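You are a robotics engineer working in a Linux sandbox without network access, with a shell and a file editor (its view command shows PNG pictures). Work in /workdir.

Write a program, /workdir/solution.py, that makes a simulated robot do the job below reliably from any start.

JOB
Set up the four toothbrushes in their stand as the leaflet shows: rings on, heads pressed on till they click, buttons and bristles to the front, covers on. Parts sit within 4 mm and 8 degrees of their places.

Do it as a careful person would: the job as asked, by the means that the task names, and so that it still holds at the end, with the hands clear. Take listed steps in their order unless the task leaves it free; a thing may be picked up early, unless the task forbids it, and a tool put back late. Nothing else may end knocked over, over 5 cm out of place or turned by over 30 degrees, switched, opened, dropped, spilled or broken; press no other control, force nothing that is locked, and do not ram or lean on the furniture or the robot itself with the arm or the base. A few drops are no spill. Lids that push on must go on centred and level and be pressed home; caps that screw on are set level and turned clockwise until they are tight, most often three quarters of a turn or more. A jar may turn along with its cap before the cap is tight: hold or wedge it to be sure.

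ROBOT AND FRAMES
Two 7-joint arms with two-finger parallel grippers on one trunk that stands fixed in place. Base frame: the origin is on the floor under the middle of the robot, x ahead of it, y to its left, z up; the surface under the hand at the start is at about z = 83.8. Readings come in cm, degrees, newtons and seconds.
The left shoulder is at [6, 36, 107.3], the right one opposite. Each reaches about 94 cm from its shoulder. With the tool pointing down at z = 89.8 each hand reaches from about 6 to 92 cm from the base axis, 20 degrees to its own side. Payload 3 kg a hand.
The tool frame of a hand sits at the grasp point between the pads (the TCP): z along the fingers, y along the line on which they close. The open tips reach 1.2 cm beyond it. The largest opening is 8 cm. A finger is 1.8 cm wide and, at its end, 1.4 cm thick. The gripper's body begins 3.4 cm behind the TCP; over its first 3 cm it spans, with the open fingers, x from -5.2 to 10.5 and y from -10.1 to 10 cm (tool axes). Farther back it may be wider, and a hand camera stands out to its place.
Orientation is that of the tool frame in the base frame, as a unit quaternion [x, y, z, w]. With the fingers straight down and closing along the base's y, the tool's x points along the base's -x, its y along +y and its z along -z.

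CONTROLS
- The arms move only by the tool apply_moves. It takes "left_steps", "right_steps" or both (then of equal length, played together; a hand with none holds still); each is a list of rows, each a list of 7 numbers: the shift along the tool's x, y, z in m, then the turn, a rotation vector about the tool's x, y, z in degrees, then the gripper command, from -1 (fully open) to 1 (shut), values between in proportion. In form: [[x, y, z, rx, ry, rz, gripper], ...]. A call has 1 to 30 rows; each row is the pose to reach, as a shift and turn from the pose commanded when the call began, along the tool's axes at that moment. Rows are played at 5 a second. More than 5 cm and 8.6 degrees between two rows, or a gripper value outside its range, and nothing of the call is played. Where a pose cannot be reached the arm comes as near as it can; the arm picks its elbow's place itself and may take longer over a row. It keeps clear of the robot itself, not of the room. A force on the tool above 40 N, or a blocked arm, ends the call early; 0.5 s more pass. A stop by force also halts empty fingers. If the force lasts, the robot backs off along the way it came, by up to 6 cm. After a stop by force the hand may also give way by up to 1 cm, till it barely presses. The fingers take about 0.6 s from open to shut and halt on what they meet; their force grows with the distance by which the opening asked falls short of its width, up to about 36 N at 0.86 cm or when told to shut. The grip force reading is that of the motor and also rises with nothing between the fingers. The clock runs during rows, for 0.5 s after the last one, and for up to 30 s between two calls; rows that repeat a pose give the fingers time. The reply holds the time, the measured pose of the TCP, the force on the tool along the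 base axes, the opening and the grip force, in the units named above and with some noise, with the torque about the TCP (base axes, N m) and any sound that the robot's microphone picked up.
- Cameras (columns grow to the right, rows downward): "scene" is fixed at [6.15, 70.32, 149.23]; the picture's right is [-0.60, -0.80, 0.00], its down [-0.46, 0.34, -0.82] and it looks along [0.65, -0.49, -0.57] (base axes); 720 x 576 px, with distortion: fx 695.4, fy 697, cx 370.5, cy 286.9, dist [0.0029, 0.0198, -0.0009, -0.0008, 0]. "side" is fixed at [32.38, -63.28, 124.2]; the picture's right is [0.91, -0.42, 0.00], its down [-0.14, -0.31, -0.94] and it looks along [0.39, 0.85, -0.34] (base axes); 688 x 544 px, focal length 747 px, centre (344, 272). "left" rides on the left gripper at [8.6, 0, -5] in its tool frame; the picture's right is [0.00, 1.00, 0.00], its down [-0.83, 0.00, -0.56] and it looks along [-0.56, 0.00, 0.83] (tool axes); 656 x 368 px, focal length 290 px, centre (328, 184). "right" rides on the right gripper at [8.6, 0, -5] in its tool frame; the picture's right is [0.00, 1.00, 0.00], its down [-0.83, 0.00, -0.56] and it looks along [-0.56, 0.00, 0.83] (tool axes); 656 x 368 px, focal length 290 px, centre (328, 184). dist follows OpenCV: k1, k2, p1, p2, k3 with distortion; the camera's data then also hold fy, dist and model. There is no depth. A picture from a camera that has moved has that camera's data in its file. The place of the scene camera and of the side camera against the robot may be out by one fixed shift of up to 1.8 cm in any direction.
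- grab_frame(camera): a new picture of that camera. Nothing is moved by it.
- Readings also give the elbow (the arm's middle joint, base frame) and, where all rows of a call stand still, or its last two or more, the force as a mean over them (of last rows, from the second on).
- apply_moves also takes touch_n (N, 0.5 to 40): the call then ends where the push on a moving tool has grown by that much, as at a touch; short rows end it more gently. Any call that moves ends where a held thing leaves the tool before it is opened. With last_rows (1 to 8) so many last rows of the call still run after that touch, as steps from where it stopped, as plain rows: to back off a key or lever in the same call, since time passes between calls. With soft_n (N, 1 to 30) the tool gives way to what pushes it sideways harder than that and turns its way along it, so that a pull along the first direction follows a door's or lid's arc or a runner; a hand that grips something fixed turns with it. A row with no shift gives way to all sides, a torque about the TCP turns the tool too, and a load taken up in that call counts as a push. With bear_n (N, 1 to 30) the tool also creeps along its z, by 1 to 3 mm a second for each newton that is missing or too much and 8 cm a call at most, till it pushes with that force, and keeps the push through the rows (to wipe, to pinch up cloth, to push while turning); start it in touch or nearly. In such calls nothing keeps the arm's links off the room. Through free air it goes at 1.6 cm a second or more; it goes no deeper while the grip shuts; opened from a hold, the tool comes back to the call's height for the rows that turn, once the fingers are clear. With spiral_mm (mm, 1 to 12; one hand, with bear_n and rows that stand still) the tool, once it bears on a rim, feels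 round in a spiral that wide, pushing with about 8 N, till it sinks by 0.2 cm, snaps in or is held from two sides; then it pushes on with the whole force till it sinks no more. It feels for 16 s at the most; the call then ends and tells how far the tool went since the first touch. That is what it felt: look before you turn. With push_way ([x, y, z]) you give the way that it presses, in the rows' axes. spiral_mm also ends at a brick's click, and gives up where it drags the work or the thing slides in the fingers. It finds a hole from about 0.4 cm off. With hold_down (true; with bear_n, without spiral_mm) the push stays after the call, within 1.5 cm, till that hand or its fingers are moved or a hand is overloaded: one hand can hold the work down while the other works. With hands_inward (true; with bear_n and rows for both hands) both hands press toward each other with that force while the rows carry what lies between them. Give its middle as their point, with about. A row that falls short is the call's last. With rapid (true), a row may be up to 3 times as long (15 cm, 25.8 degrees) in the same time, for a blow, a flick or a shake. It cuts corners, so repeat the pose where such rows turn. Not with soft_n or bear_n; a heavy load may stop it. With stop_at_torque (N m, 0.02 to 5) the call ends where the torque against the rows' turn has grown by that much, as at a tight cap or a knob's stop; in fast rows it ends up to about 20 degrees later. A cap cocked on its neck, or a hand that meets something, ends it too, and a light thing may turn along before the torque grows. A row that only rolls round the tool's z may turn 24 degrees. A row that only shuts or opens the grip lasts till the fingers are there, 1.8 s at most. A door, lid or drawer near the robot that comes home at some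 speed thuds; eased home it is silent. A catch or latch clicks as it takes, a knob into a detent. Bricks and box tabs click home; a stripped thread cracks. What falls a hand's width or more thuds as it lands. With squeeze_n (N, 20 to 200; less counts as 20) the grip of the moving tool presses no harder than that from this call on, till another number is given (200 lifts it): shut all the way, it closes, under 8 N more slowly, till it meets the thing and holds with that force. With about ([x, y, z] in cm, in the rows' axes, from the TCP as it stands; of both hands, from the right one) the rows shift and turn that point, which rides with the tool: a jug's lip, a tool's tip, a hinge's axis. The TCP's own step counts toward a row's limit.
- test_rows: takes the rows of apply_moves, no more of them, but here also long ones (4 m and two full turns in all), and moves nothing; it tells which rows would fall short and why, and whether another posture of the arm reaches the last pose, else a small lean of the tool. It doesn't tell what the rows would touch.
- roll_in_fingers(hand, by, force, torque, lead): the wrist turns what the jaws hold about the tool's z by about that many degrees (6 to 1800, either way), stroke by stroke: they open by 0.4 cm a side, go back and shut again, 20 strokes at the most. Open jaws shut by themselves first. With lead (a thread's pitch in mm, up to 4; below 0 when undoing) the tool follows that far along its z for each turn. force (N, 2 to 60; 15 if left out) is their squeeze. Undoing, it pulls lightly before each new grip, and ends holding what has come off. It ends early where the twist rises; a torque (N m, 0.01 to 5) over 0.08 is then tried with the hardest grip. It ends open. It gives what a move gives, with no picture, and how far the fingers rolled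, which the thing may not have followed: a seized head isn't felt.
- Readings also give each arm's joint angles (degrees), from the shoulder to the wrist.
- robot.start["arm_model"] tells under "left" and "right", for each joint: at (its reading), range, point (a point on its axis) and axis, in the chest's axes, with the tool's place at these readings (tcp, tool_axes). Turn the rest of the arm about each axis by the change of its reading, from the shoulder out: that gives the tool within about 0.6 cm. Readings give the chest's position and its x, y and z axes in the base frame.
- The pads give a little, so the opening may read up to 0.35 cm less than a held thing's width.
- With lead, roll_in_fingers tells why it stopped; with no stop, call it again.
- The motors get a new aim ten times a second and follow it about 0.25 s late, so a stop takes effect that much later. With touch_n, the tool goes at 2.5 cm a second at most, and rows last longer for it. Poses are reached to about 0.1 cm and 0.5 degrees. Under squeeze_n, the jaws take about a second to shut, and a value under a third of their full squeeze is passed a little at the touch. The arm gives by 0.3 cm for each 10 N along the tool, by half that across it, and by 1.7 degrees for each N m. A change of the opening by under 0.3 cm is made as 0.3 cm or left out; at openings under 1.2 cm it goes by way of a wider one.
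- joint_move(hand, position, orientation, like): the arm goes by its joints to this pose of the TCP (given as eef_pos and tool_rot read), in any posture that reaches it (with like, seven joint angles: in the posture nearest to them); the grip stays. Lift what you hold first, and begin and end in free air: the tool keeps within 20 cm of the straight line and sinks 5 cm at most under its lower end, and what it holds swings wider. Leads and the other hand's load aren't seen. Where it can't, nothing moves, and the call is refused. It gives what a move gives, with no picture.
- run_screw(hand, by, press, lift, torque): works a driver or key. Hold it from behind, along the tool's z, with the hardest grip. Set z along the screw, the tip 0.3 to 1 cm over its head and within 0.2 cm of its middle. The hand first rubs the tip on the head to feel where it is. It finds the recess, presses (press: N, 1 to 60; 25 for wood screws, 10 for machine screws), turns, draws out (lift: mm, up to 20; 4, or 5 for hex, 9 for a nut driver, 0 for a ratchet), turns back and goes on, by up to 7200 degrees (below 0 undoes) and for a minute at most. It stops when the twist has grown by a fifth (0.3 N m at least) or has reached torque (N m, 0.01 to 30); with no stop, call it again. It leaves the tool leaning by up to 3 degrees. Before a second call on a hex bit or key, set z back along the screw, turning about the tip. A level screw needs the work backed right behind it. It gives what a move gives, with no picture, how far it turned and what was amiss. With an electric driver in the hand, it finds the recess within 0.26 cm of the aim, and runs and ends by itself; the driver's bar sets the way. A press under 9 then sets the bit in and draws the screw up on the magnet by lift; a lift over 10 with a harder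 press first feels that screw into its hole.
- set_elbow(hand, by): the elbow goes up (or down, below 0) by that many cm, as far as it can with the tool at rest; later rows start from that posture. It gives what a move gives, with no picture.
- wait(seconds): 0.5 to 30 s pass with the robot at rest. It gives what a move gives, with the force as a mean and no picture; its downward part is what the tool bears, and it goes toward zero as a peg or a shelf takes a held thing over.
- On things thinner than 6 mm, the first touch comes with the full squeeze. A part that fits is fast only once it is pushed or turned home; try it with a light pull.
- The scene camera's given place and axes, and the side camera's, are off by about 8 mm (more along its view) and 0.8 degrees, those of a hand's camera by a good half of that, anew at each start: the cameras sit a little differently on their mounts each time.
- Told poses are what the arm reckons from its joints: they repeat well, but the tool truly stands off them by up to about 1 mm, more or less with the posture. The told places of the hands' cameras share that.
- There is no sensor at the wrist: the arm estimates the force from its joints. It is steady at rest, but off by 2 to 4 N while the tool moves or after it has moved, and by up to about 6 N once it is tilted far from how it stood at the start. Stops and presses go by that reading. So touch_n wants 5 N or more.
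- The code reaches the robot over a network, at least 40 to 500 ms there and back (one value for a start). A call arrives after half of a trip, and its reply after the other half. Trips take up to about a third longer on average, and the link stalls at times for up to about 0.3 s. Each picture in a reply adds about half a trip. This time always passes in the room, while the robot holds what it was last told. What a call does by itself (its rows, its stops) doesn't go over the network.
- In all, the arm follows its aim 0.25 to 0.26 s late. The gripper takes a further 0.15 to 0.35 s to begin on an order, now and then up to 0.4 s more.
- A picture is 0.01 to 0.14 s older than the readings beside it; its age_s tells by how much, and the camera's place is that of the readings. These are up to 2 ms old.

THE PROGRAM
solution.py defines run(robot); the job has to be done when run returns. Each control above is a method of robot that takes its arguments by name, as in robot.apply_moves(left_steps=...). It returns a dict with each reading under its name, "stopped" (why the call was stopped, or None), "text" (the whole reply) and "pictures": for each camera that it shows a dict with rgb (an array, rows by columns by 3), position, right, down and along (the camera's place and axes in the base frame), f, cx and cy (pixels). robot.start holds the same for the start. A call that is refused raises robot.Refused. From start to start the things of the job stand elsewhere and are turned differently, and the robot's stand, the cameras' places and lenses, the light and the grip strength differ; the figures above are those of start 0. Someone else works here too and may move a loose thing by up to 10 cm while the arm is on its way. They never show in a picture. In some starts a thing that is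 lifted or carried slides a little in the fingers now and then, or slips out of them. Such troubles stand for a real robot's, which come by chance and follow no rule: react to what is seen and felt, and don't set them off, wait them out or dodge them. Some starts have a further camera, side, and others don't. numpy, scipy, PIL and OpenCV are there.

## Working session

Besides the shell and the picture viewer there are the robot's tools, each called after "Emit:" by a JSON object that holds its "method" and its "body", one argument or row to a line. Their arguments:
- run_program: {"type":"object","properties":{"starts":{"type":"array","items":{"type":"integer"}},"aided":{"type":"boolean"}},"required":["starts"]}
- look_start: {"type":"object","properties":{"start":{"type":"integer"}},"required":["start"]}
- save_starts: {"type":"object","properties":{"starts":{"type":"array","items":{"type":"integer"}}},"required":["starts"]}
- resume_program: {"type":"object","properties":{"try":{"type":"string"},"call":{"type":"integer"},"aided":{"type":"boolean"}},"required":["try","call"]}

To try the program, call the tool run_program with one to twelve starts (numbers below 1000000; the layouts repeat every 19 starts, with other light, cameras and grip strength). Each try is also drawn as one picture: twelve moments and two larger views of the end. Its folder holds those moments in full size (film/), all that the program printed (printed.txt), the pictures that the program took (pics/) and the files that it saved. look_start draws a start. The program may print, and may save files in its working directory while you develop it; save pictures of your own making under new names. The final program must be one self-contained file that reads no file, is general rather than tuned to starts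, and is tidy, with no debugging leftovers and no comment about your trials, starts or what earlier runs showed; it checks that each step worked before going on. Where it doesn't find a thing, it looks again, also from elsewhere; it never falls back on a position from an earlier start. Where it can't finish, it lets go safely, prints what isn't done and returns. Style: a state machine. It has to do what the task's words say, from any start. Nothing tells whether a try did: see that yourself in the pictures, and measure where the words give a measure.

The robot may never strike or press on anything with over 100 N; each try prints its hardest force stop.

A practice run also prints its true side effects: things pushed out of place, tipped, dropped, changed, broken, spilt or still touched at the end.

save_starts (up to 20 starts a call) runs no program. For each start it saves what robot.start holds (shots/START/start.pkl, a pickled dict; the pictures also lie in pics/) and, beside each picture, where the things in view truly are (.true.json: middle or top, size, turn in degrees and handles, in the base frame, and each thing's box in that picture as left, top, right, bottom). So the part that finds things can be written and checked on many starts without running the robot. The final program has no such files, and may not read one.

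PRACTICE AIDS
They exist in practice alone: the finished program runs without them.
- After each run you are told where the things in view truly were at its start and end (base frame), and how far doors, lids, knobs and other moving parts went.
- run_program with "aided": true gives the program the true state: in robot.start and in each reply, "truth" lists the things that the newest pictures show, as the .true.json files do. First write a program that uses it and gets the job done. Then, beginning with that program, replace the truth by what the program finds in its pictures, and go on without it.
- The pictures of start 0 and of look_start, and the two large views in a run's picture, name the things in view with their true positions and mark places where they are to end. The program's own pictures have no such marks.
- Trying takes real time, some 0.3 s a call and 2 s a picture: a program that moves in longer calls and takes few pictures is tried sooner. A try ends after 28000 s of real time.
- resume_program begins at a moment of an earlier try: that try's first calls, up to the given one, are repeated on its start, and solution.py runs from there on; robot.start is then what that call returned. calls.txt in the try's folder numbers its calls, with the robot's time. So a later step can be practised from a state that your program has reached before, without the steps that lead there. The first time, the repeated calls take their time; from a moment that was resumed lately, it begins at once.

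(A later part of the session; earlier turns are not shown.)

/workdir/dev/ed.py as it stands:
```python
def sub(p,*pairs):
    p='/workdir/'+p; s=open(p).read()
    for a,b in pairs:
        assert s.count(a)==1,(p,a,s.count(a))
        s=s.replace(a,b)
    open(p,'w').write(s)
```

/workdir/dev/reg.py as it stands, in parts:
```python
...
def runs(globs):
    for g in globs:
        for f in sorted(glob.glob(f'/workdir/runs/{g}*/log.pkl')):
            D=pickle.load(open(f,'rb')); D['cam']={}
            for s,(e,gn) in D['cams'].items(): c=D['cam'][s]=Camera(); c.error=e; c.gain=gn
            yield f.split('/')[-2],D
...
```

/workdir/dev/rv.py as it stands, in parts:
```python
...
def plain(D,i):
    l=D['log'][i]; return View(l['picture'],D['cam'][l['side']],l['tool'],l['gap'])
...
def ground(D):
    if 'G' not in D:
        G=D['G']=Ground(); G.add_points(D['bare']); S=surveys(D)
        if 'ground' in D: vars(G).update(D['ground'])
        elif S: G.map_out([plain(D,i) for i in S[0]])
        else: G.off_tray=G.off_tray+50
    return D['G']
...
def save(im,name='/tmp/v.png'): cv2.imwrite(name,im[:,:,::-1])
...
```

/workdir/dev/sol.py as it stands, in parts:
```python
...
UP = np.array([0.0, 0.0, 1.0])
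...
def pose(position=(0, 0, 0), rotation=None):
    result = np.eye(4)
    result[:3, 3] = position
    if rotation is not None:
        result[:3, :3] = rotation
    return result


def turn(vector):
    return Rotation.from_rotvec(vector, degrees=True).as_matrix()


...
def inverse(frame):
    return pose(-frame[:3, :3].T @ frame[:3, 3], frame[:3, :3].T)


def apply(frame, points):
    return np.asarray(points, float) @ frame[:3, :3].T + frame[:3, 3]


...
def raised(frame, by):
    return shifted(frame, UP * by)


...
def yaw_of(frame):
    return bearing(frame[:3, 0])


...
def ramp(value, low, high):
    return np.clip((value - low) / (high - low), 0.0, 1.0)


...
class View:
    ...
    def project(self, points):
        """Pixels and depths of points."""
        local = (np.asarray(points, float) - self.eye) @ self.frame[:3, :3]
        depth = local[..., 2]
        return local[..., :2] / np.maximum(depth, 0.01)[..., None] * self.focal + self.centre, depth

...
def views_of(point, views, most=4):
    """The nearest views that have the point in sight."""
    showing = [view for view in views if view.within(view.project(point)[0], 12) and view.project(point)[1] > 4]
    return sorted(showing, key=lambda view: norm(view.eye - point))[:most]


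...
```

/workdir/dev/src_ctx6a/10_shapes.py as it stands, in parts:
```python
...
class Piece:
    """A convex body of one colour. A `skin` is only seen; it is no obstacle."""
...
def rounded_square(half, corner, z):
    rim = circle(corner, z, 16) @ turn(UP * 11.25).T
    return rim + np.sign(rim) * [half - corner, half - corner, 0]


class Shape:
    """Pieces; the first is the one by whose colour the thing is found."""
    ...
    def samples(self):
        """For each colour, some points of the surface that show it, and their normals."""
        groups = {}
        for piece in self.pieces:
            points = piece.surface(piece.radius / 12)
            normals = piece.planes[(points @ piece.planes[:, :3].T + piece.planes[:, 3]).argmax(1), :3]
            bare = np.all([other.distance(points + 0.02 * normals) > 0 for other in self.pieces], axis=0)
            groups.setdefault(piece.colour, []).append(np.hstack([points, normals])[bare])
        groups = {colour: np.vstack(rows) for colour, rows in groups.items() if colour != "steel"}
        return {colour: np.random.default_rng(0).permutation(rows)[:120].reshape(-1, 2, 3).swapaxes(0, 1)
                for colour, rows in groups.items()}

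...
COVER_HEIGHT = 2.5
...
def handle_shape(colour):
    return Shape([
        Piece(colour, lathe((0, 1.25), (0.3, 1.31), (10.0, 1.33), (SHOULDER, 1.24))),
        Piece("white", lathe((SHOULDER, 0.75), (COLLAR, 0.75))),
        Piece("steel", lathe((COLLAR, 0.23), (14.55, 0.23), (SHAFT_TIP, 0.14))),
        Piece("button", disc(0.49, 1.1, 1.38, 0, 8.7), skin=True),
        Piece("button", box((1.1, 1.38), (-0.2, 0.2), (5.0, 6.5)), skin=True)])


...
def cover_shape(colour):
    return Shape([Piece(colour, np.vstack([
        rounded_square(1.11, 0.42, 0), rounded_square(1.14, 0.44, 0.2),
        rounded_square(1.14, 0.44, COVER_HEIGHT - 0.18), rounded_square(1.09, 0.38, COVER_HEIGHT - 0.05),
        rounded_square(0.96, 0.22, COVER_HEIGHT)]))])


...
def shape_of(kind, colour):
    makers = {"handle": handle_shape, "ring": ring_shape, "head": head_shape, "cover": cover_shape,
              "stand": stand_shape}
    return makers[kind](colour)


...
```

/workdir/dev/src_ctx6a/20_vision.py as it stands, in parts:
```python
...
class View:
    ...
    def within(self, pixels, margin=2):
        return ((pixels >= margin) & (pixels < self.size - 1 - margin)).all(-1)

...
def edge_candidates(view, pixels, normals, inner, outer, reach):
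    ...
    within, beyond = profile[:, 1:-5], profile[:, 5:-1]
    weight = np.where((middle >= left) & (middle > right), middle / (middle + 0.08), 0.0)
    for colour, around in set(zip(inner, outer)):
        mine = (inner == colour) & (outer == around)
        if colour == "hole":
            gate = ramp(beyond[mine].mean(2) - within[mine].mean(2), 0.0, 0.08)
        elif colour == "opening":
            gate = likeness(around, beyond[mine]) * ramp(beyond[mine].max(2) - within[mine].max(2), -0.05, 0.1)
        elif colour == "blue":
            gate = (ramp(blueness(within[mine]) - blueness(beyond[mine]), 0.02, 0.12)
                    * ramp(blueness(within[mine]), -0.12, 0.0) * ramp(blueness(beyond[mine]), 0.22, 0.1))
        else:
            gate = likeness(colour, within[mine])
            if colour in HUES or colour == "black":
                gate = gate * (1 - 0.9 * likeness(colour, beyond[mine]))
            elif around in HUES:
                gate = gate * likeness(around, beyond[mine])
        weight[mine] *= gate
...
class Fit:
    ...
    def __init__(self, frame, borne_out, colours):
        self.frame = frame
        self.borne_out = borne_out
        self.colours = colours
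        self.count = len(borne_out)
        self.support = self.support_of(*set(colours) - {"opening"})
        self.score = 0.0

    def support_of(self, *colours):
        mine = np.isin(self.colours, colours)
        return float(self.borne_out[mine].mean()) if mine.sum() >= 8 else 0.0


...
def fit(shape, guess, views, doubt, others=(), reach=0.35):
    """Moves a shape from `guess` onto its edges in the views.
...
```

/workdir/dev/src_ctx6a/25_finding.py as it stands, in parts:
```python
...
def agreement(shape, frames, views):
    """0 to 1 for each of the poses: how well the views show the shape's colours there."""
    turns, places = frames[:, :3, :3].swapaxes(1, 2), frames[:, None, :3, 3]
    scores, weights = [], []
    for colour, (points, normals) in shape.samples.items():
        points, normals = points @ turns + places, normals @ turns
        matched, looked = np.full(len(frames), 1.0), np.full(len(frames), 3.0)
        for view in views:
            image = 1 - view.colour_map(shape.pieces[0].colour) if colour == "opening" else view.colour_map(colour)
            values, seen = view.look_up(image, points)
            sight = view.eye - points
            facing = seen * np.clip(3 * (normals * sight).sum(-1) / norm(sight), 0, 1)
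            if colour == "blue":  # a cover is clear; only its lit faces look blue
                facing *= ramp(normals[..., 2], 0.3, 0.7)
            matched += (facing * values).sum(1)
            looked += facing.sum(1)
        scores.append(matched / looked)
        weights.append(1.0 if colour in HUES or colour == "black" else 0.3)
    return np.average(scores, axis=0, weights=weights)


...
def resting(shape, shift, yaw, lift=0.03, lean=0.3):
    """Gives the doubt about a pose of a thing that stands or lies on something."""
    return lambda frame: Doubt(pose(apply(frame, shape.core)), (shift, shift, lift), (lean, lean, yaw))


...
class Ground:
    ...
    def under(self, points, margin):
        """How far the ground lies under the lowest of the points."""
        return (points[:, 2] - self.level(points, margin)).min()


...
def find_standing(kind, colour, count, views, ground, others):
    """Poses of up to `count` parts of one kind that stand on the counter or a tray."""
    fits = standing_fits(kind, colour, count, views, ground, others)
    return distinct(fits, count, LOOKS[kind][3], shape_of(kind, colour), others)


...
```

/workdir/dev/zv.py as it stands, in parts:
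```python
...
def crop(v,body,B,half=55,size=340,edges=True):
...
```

```bash
cd /workdir && for s in 0 3 8; do echo == $s; grep -v "sight_\|play t=" runs/022_start$s/dev.txt | cut -c1-170; done; grep "play t=" runs/022_start0/dev.txt | tail -3 | cut -c1-200; grep "sight_loose" runs/022_start0/dev.txt | cut -c1-200
```

```text
== 0
  survey
    take_stock #11 missing [] st[68.2 21.4 83.8]146 ha[74.4 46.3 84.6]181 ha[74.1 59.6 84.6]181 ha[74.5 39.7 84.6]183 ha[74.2 52.9 84.6]180 ri[65.3 52.8 84.6]3 ri[65.5 39
== call 27 t=57 cpu=35 cover at [66.28  1.26 84.58] -> 0 [62.   9.  95.3] right side 0 pitch 0 cost 0.3
== call 36 t=103 cpu=36 cover at [66.22 -5.34 84.59] -> 0 [70.   11.   93.42] left side 0 pitch 0 cost 0.4
== call 48 t=136 cpu=37 cover at [ 65.01 -13.81  84.59] -> 0 [71.    2.   98.92] left side 0 pitch 10 cost 2.1
== call 58 t=159 cpu=37 cover at [ 66.09 -18.53  84.55] -> 0 [74.   17.   93.27] left side 0 pitch 25 cost 1.9
== call 69 t=184 cpu=38 head at [75.3   1.16 84.67] -> 0 [65.   29.   95.61] left side -22 pitch 0 cost 2.6
  !! approach Setback('there is no clear way for the left hand')
skip there is no clear way for the left hand
== call 69 t=184 cpu=41 head at [75.25 -5.43 84.62] -> 0 [71.   -6.   94.72] right side -22 pitch 0 cost 2.2
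  !! approach Setback('there is no clear way for the left hand')
skip there is no clear way for the left hand
end t=184 cpu=71 pics=16 setbacks=0
== 3
  survey
    take_stock #11 missing [] st[72.7 11.9 83.8]169 ha[71.8 38.2 84.6]175 ha[73.4 51.3 84.6]172 ha[71.  31.7 84.6]174 ha[72.7 44.8 84.6]174 ri[63.7 45.9 84.6]7 ri[62.1 32
== call 26 t=60 cpu=30 cover at [65.89 -7.68 84.54] -> 0 [65.    0.   96.58] right side 0 pitch 0 cost 0.2
== call 36 t=104 cpu=30 cover at [ 65.18 -14.25  84.58] -> 0 [65.    8.   96.53] right side 0 pitch 0 cost 0.7
== call 46 t=126 cpu=31 cover at [ 64.44 -20.8   84.55] -> 0 [70.   -9.   95.52] right side 0 pitch 0 cost 0.2
== call 55 t=148 cpu=31 cover at [ 61.88 -26.76  84.55] -> 0 [66.  16.  92.4] right side 0 pitch 10 cost 1.8
      REACH right row 3 (row 3: the arm is stretched; short by 0.8 cm and 6.0 degrees) [39.0, 68.1, 8.8, 27.4, -11.2, 84.2, 26.2] [30.41, -14.69, 111.51]
      REACH right row 1 (row 1: the arm is stretched; short by 0.3 cm and 0.0 degrees) [39.2, 66.9, 8.3, 26.8, -10.6, 85.8, 26.0] [30.31, -14.71, 112.2]
== call 66 t=175 cpu=32 head at [74.88 -8.69 84.62] -> 0 [ 69.   -16.    96.13] right side 22 pitch 0 cost 1.5
== call 76 t=198 cpu=32 head at [ 74.18 -15.23  84.61] -> 0 [67.   25.   96.91] right side 22 pitch 30 cost 5.6
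      REACH right row 1 (row 1: the arm is stretched; short by 1.0 cm and 0.0 degrees) [38.9, 69.0, 8.7, 24.8, 16.8, 60.1, -17.4] [30.51, -14.7, 111.0]
end t=344 cpu=34 pics=42 setbacks=0
== 8
  survey
    take_stock #11 missing [] st[73.4 16.2 83.8]201 ha[76.9 39.7 84.6]176 ha[78.1 52.8 84.7]174 ha[76.3 33.1 84.6]175 ha[77.6 46.3 84.6]176 ri[68.6 47.1 84.6]359 ri[67.3 
== call 26 t=58 cpu=29 cover at [68.29 -3.1  84.59] -> 0 [67.    6.   93.07] left side 0 pitch 0 cost 0.4
== call 38 t=112 cpu=30 cover at [68.73 -9.68 84.63] -> 0 [67.   14.   94.06] left side 0 pitch 10 cost 1.2
== call 48 t=135 cpu=31 cover at [ 69.22 -16.27  84.57] -> 0 [ 73.    -3.   102.61] right side 0 pitch 10 cost 0.9
== call 58 t=163 cpu=31 cover at [ 69.66 -22.85  84.57] -> 0 [ 73.   -11.   100.15] right side 0 pitch 0 cost 0.4
== call 67 t=183 cpu=32 head at [77.29 -2.48 84.66] -> 0 [ 79.   22.  100.6] left side -22 pitch 20 cost 2.5
== call 81 t=221 cpu=32 head at [77.75 -9.05 84.6 ] -> 0 [ 74.   -18.    94.01] right side -22 pitch 0 cost 2.3
TRUE toothbrush stand [73.4, 16.2, 85.6] -69.0 0
TRUE teal toothbrush handle [77.0, 39.7, 92.0] -95.0 0
TRUE yellow marker ring [68.7, 47.1, 85.0] -95.0 0
TRUE blue brush cover [65.4, 6.8, 84.9] 153.0 90
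TRUE black toothbrush handle [78.2, 52.8, 92.0] -95.0 0
TRUE red marker ring [67.4, 34.0, 85.0] -95.0 0
TRUE blue brush cover [65.1, 11.6, 84.9] -157.0 90
TRUE pink toothbrush handle [76.4, 33.1, 92.0] -95.0 0
TRUE green marker ring [69.3, 53.7, 85.0] -95.0 0
TRUE blue brush cover [67.8, 4.4, 84.9] 96.0 90
TRUE purple toothbrush handle [77.6, 46.2, 92.0] -95.0 0
TRUE orange marker ring [68.0, 40.5, 85.0] -95.0 0
TRUE blue brush cover [69.1, -6.4, 85.8] 173.0 180
TRUE white brush head [82.3, 28.1, 84.7] -81.0 88
TRUE white brush head [71.6, -20.9, 85.5] 174.0 88
TRUE white brush head [78.1, -15.6, 88.2] -116.0 0
end t=428 cpu=53 pics=53 setbacks=0
      play t=158.1 {} n=4 at [ 70.91  -0.33 102.02] left [-0.02 -0.01 -0.01] F [ 0.3 -0.9  0.5] gap 3.53 heard 'thud' 
      play t=167.8 {'touch_n': 6} n=14 at [ 66.33 -18.6   86.97] left [ 0.06 -0.02 -0.03] F [ 0.8 -2.1  1.1] gap 3.82 heard '' 
      play t=182.0 {} n=4 at [75.16 14.84 96.56] left [ 0.03 -0.02  0.11] F [-0.1 -2.8  2.9] gap 3.53 heard 'thud' 
    sight_loose #12 cover d [-0.02  0.03 -0.01] 1 err [-0.05 -0.01  0.02] 1 lean 0.7/0
    sight_loose #13 cover d [ 0.03 -0.05 -0.01] -0 err [ 0.04 -0.08  0.03] 0 lean 0.3/0
    sight_loose #14 cover d [ 0.1  -0.04 -0.02] -0 err [ 0.12 -0.06  0.02] -0 lean 0.5/0
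    sight_loose #15 cover d [ 0.19 -0.05 -0.01] -0 err [ 0.17  0.02 -0.01] -0 lean 0.1/0
```

View /workdir/runs/022_start8/film.png

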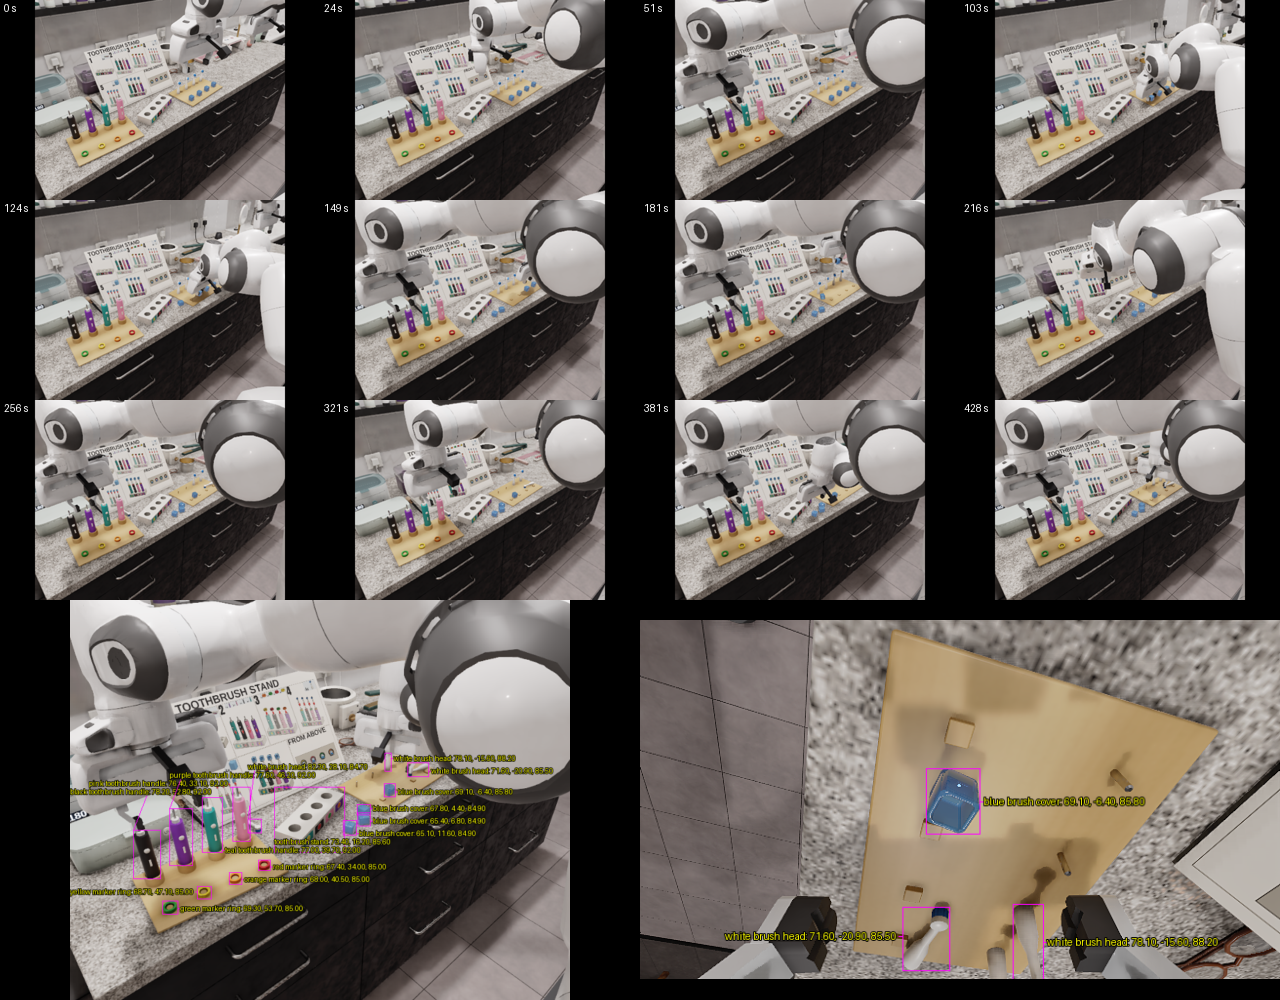

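View /workdir/runs/022_start3/film.png

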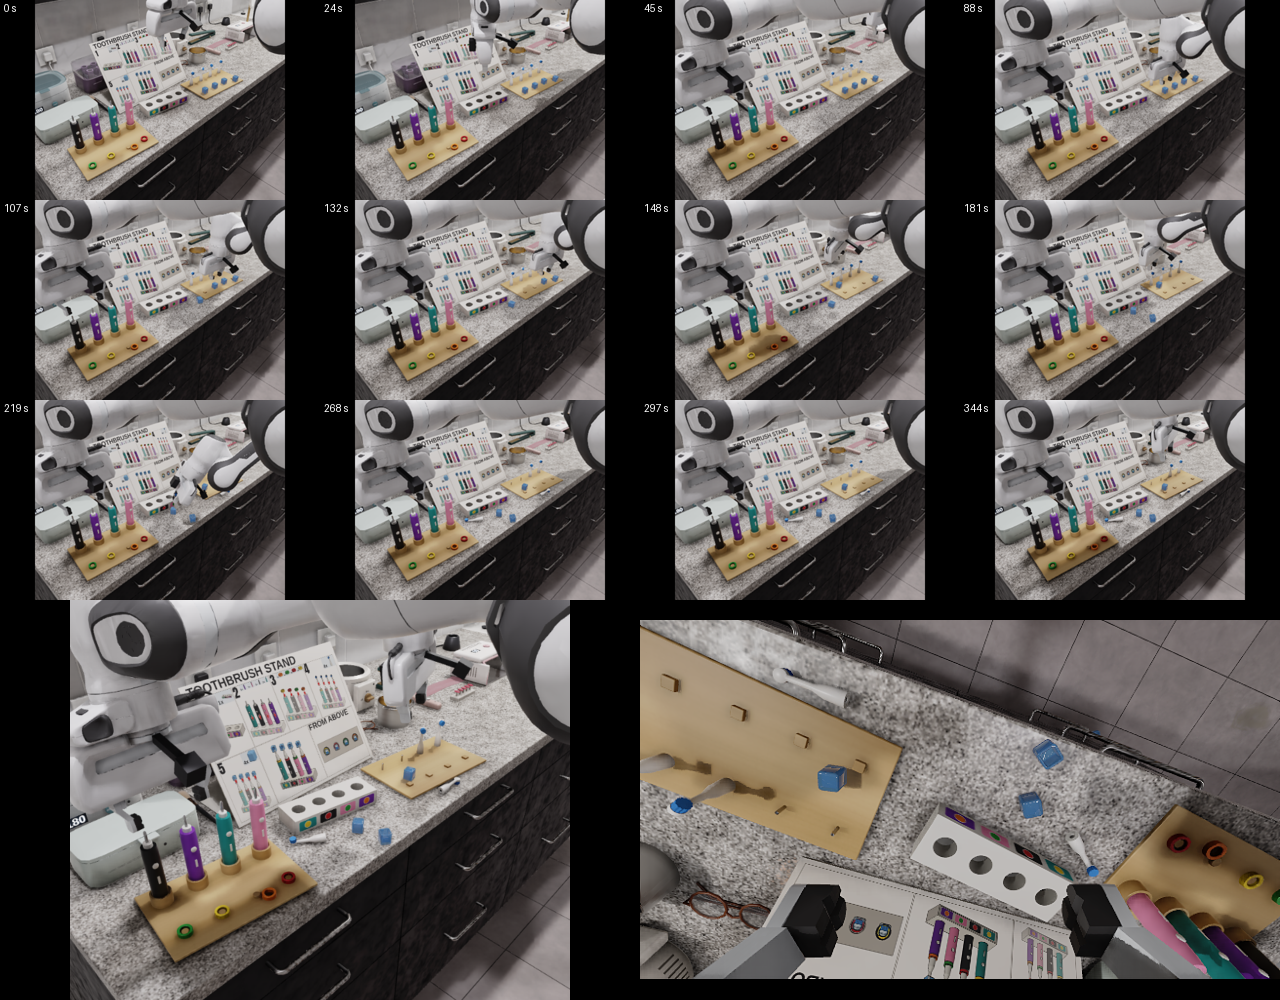

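```bash
cd /workdir && tail -12 runs/022_start3/dev.txt | cut -c1-220; tail -3 runs/022_start3/calls.txt | cut -c1-200; cat > /tmp/f.py <<'E'
import sys; sys.path.insert(0,'/workdir/dev')
from reg import *
name,D=next(runs(['022_start3']))
print([(i,len(l['truth'])) for i,l in enumerate(D['log'])])
name,D=next(runs(['022_start8']))
T=[t for t in D['log'][-1]['truth']]
C=[(65.4,6.8,84.9),(65.1,11.6,84.9),(67.8,4.4,84.9),(69.1,-6.4,85.8)]
V=[plain(D,i) for i in range(18,len(D['log']))]
rows=[]
for c in C:
    c=np.array(c); r=[]
    near=views_of(c,[v for v,l in zip(V,D['log'][18:]) if l['state']=='survey'],4)+views_of(c,[v for v,l in zip(V,D['log'][18:]) if l['state']=='close'],3)
    for v in near:
        p,d=v.project(c); h=int(2.6*v.focal/d); p=np.clip(p.astype(int),h,v.size-h)
        r.append(cv2.resize(v.raw[p[1]-h:p[1]+h,p[0]-h:p[0]+h],(190,190),interpolation=cv2.INTER_CUBIC))
    rows.append(np.hstack(r))
save(np.vstack(rows))
E
python3 /tmp/f.py
```

```text
== call 66 t=175 cpu=32 head at [74.88 -8.69 84.62] -> 0 [ 69.   -16.    96.13] right side 22 pitch 0 cost 1.5
    sight_loose #16 head d [ 0.05  0.05 -0.02] 5 
      play t=187.5 {'touch_n': 6} n=17 at [74.98 -8.6  89.15] left [ 0.06  0.05 -0.05] F [-1.7 -1.   1.9] gap 3.53 heard '' 
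      play t=197.0 {} n=4 at [ 66.74 -15.14 101.48] left [ 0.06 -0.04  0.06] F [-0.9 -1.6  2.6] gap 3.46 heard 'thud' 
== call 76 t=198 cpu=32 head at [ 74.18 -15.23  84.61] -> 0 [67.   25.   96.91] right side 22 pitch 30 cost 5.6
    sight_loose #17 head d [ 0.03  0.05 -0.03] 2 
      play t=208.6 {'touch_n': 6} n=17 at [ 74.2 -15.2  89.2] left [-0.   -0.03  0.02] F [ 0.7 -1.1  1.3] gap 3.46 heard '' 
      play t=224.0 {} n=22 at [ 66.9   25.02 101.77] left [-0.1   0.02 -0.57] F [ 0.3 -0.7  0.8] gap 0.59 heard '' 
      play t=227.0 {} n=4 at [ 68.73  26.53 102.37] left [-0.1  -0.07  0.01] F [ 0.4 -1.3  2.4] gap 3.5 heard 'thud' 
      REACH right row 1 (row 1: the arm is stretched; short by 1.0 cm and 0.0 degrees) [38.9, 69.0, 8.7, 24.8, 16.8, 60.1, -17.4] [30.51, -14.7, 111.0]
      play t=227.9 {} n=2 at [ 68.66  26.53 103.29] left [-0.07  0.   -1.08] F [-0.1 -1.3  0.6] gap 3.5 heard '' 
end t=344 cpu=34 pics=42 setbacks=0
142 340.4 s grab_frame
143 343.9 s apply_moves
144 344.2 s grab_frame
[(0, 16), (1, 16), (2, 16), (3, 16), (4, 16), (5, 16), (6, 16), (7, 16), (8, 16), (9, 16), (10, 16), (11, 16), (12, 16), (13, 16), (14, 0), (15, 0), (16, 0), (17, 0), (18, 0), (19, 0), (20, 0), (21, 0), (22, 0), (23, 0), (24, 0), (25, 0), (26, 0), (27, 0), (28, 0), (29, 0), (30, 0), (31, 0), (32, 0), (33, 0), (34, 0), (35, 0), (36, 0), (37, 0), (38, 0), (39, 0), (40, 0), (41, 0)]
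```

View /tmp/v.png

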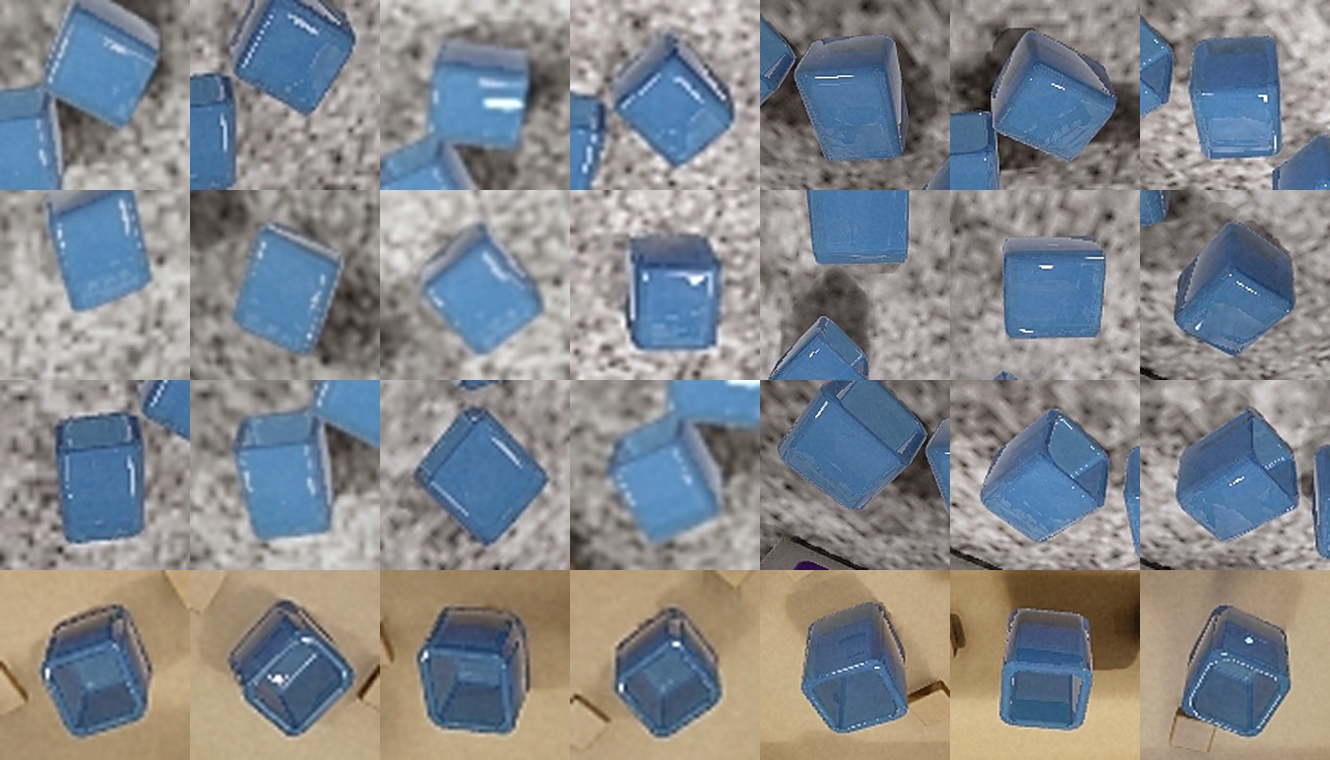

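```bash
cd /workdir; python3 - <<'E'
import sys; sys.path.insert(0,'dev')
from ed import sub
sub('src/10_shapes.py',
('''    return Shape([Piece(colour, np.vstack([
        rounded_square(1.11, 0.42, 0), rounded_square(1.14, 0.44, 0.2),
        rounded_square(1.14, 0.44, COVER_HEIGHT - 0.18), rounded_square(1.09, 0.38, COVER_HEIGHT - 0.05),
        rounded_square(0.96, 0.22, COVER_HEIGHT)]))])''','''    return Shape([
        Piece(colour, np.vstack([
            rounded_square(1.11, 0.42, 0), rounded_square(1.14, 0.44, 0.2),
            rounded_square(1.14, 0.44, COVER_HEIGHT - 0.18), rounded_square(1.09, 0.38, COVER_HEIGHT - 0.05),
            rounded_square(0.96, 0.22, COVER_HEIGHT)])),
        Piece("mouth", np.vstack([rounded_square(0.95, 0.25, z) for z in (-0.01, 0.01)]), skin=True)])'''),
('''if colour != "steel"}''','''if colour not in ("steel", "mouth")}'''))
sub('src/20_vision.py',
('''        elif colour == "blue":
''','''        elif colour == "mouth":
            gate = ramp(middle[mine] / (within[mine].mean(2) + beyond[mine].mean(2) + 0.05), 0.04, 0.1)
        elif colour == "blue":
'''),
('''- {"opening"})''','''- {"opening", "mouth"})'''))
sub('src/25_finding.py',("# a cover is clear; only its lit faces look blue","# a cover is glossy; its sides mirror what is round them"))
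E
python3 dev/build.py; cat > /tmp/g.py <<'E'
import sys; sys.path.insert(0,'/workdir/dev')
from reg import *
from zv import crop
name,D=next(runs(['022_start8'])); G=ground(D); sh=shape_of('cover','blue')
S=[plain(D,i) for i in range(18,42)]; C=[plain(D,i) for i in range(42,len(D['log']))]
F=find_standing('cover','blue',4,S,G,[])
def six(frame):
    mid=pose(sh.middle); out=[]
    for r in [np.eye(3),turn((180,0,0))]+[turn(UP*a)@turn((0,90,0)) for a in range(0,360,90)]:
        f=frame@mid@pose(rotation=r)@inverse(mid); out.append(raised(f,-G.under(apply(f,sh.corners),0)))
    return out
ims=[]
for f in F:
    print(f[:3,3],yaw_of(f)); others=[(sh,o) for o in F if o is not f]
    for label,V in (('survey',views_of(f[:3,3],S,6)),('close',views_of(f[:3,3],C,4))):
        fits=[fit(sh,h,V,resting(sh,.3,8,.1,1)(h),others,reach=.35) for h in six(f)]
        print('  ',label,' | '.join('%.2f m%.2f/%d S%.0f'%(x.support,x.support_of('mouth'),(x.colours=='mouth').sum(),(x.borne_out-.6).sum()) for x in fits))
    b=max(fits,key=lambda x:(x.borne_out-.6).sum()); print('   best axis',b.frame[:3,2])
    ims.append(np.hstack([crop(v,(sh,b.frame),[],half=int(2.3*v.focal/v.project(f[:3,3])[1]),size=250) for v in V]))
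save(np.vstack(ims))
E
python3 /tmp/g.py
```

```text
[69.13  -6.402 84.613] -8.07581427519719
   survey 0.95 m0.00/0 S91 | 0.93 m0.43/184 S57 | 0.61 m0.64/110 S7 | 0.73 m0.59/41 S32 | 0.62 m0.00/0 S4 | 0.78 m0.59/87 S40
   close 0.96 m0.00/0 S122 | 0.96 m0.60/215 S124 | 0.46 m0.54/177 S-55 | 0.43 m0.04/51 S-88 | 0.53 m0.00/0 S-23 | 0.47 m0.26/90 S-76
   best axis [-0.003  0.003 -1.   ]
[67.706  4.406 83.803] 5.779296981872155
   survey 0.86 m0.00/0 S63 | 0.79 m0.38/177 S5 | 0.96 m0.86/126 S106 | 0.51 m0.78/32 S-16 | 0.97 m0.00/0 S95 | 0.56 m0.65/34 S-7
   close 0.54 m0.00/0 S-21 | 0.60 m0.23/247 S-90 | 0.89 m0.67/213 S118 | 0.37 m0.39/96 S-103 | 0.90 m0.00/0 S111 | 0.27 m0.45/38 S-124
   best axis [ 0.994  0.104 -0.04 ]
[65.173 11.655 83.757] 22.043292573158617
   survey 0.62 m0.00/0 S5 | 0.57 m0.44/169 S-33 | 0.92 m0.72/80 S78 | 0.54 m0.57/37 S-14 | 0.91 m0.76/17 S77 | 0.50 m0.70/63 S-17
   close 0.55 m0.00/0 S-15 | 0.54 m0.21/230 S-109 | 0.91 m0.50/96 S93 | 0.36 m0.41/46 S-85 | 0.93 m0.00/0 S108 | 0.44 m0.18/73 S-77
   best axis [-0.934 -0.357  0.028]
[65.272  6.941 83.83 ] 62.45856999156643
   survey 0.64 m0.00/0 S9 | 0.61 m0.51/171 S-12 | 0.87 m0.68/85 S63 | 0.53 m0.82/33 S-9 | 0.89 m0.81/21 S71 | 0.48 m0.62/68 S-25
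   close 0.60 m0.00/0 S1 | 0.58 m0.28/264 S-92 | 0.91 m0.41/164 S85 | 0.32 m0.00/0 S-107 | 0.92 m0.75/44 S127 | 0.38 m0.59/93 S-75
   best axis [-0.447 -0.894 -0.027]
```

View /tmp/v.png

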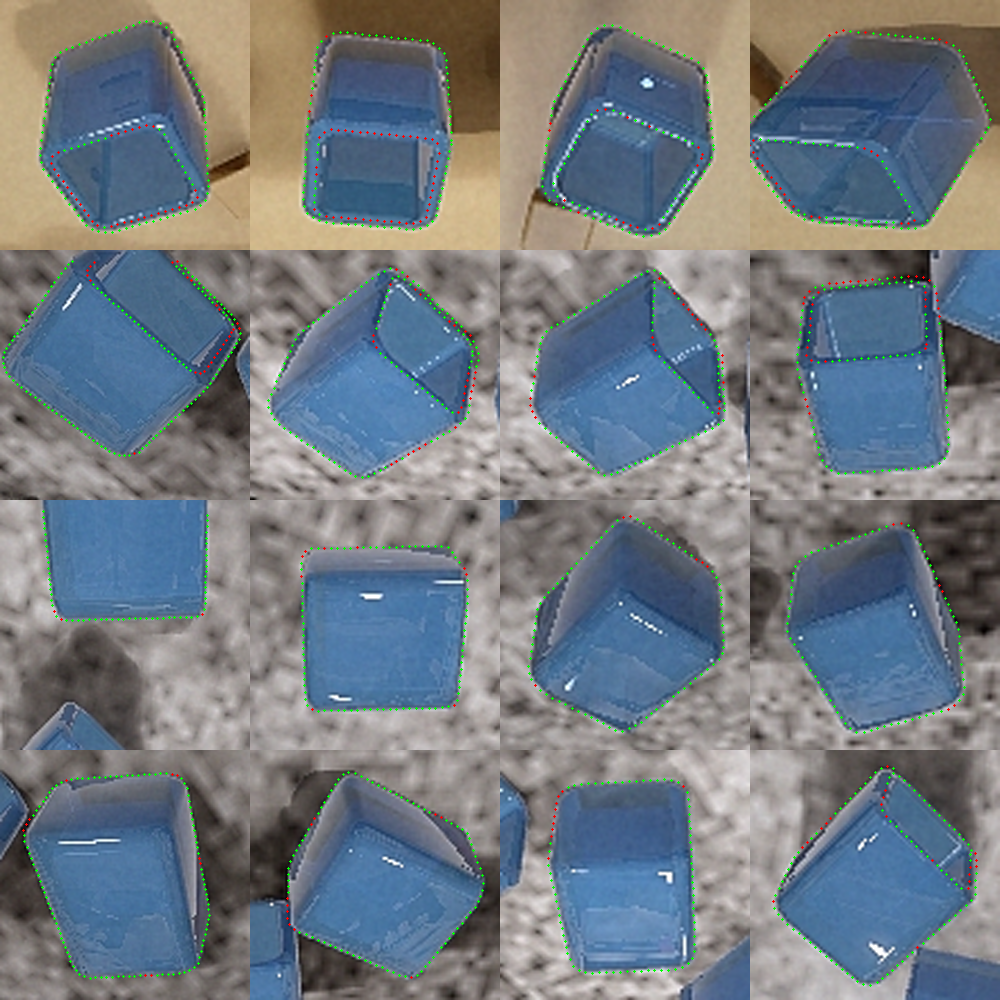

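```bash
cd /workdir && ls . src dev runs && wc -l src/*.py
```

```text
.:
dev
pics
runs
shots
solution.py
src
start0
view

dev:
__pycache__
build.py
cal0.py
cal00.py
cal005.pkl
cams0.pkl
colstat.py
dims.py
drop1.py
ed.py
heads.pkl
hook.py
lib0.py
lib1.py
mont.py
pix.pkl
pix.py
pr.sh
prep.pkl
prep.py
reg.py
resume.txt
rv.py
sol.py
src_ctx3
src_ctx4
src_ctx6a
sv.py
t1.py
t2.py
t3.py
t4.py
t5.py
t6.py
truth.py
truth.txt
try_cal.py
util.py
zv.py

runs:
002_start0
003_start0
005_start1
005_start12
005_start15
005_start17
005_start18
005_start2
005_start5
005_start9
006_start0
007_start0
008_start0
009_start0
010_start0
011_start0
012_start0
013_start0
014_start0
014_start1
014_start9
015_start0
015_start1
015_start9
016_start10
016_start11
016_start12
016_start18
016_start2
016_start3
016_start4
016_start5
016_start6
016_start7
016_start8
016_start9
017_start2
018_start6
019_start7
020_start13
020_start18
020_start2
020_start7
021_start14
021_start16
021_start2
021_start7
022_start0
022_start3
022_start8

src:
00_head.py
10_shapes.py
20_vision.py
25_finding.py
30_arm.py
40_room.py
45_stock.py
50_job.py
   108 src/00_head.py
   199 src/10_shapes.py
   405 src/20_vision.py
   289 src/25_finding.py
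   175 src/30_arm.py
   499 src/40_room.py
   111 src/45_stock.py
   397 src/50_job.py
  2183 total
```

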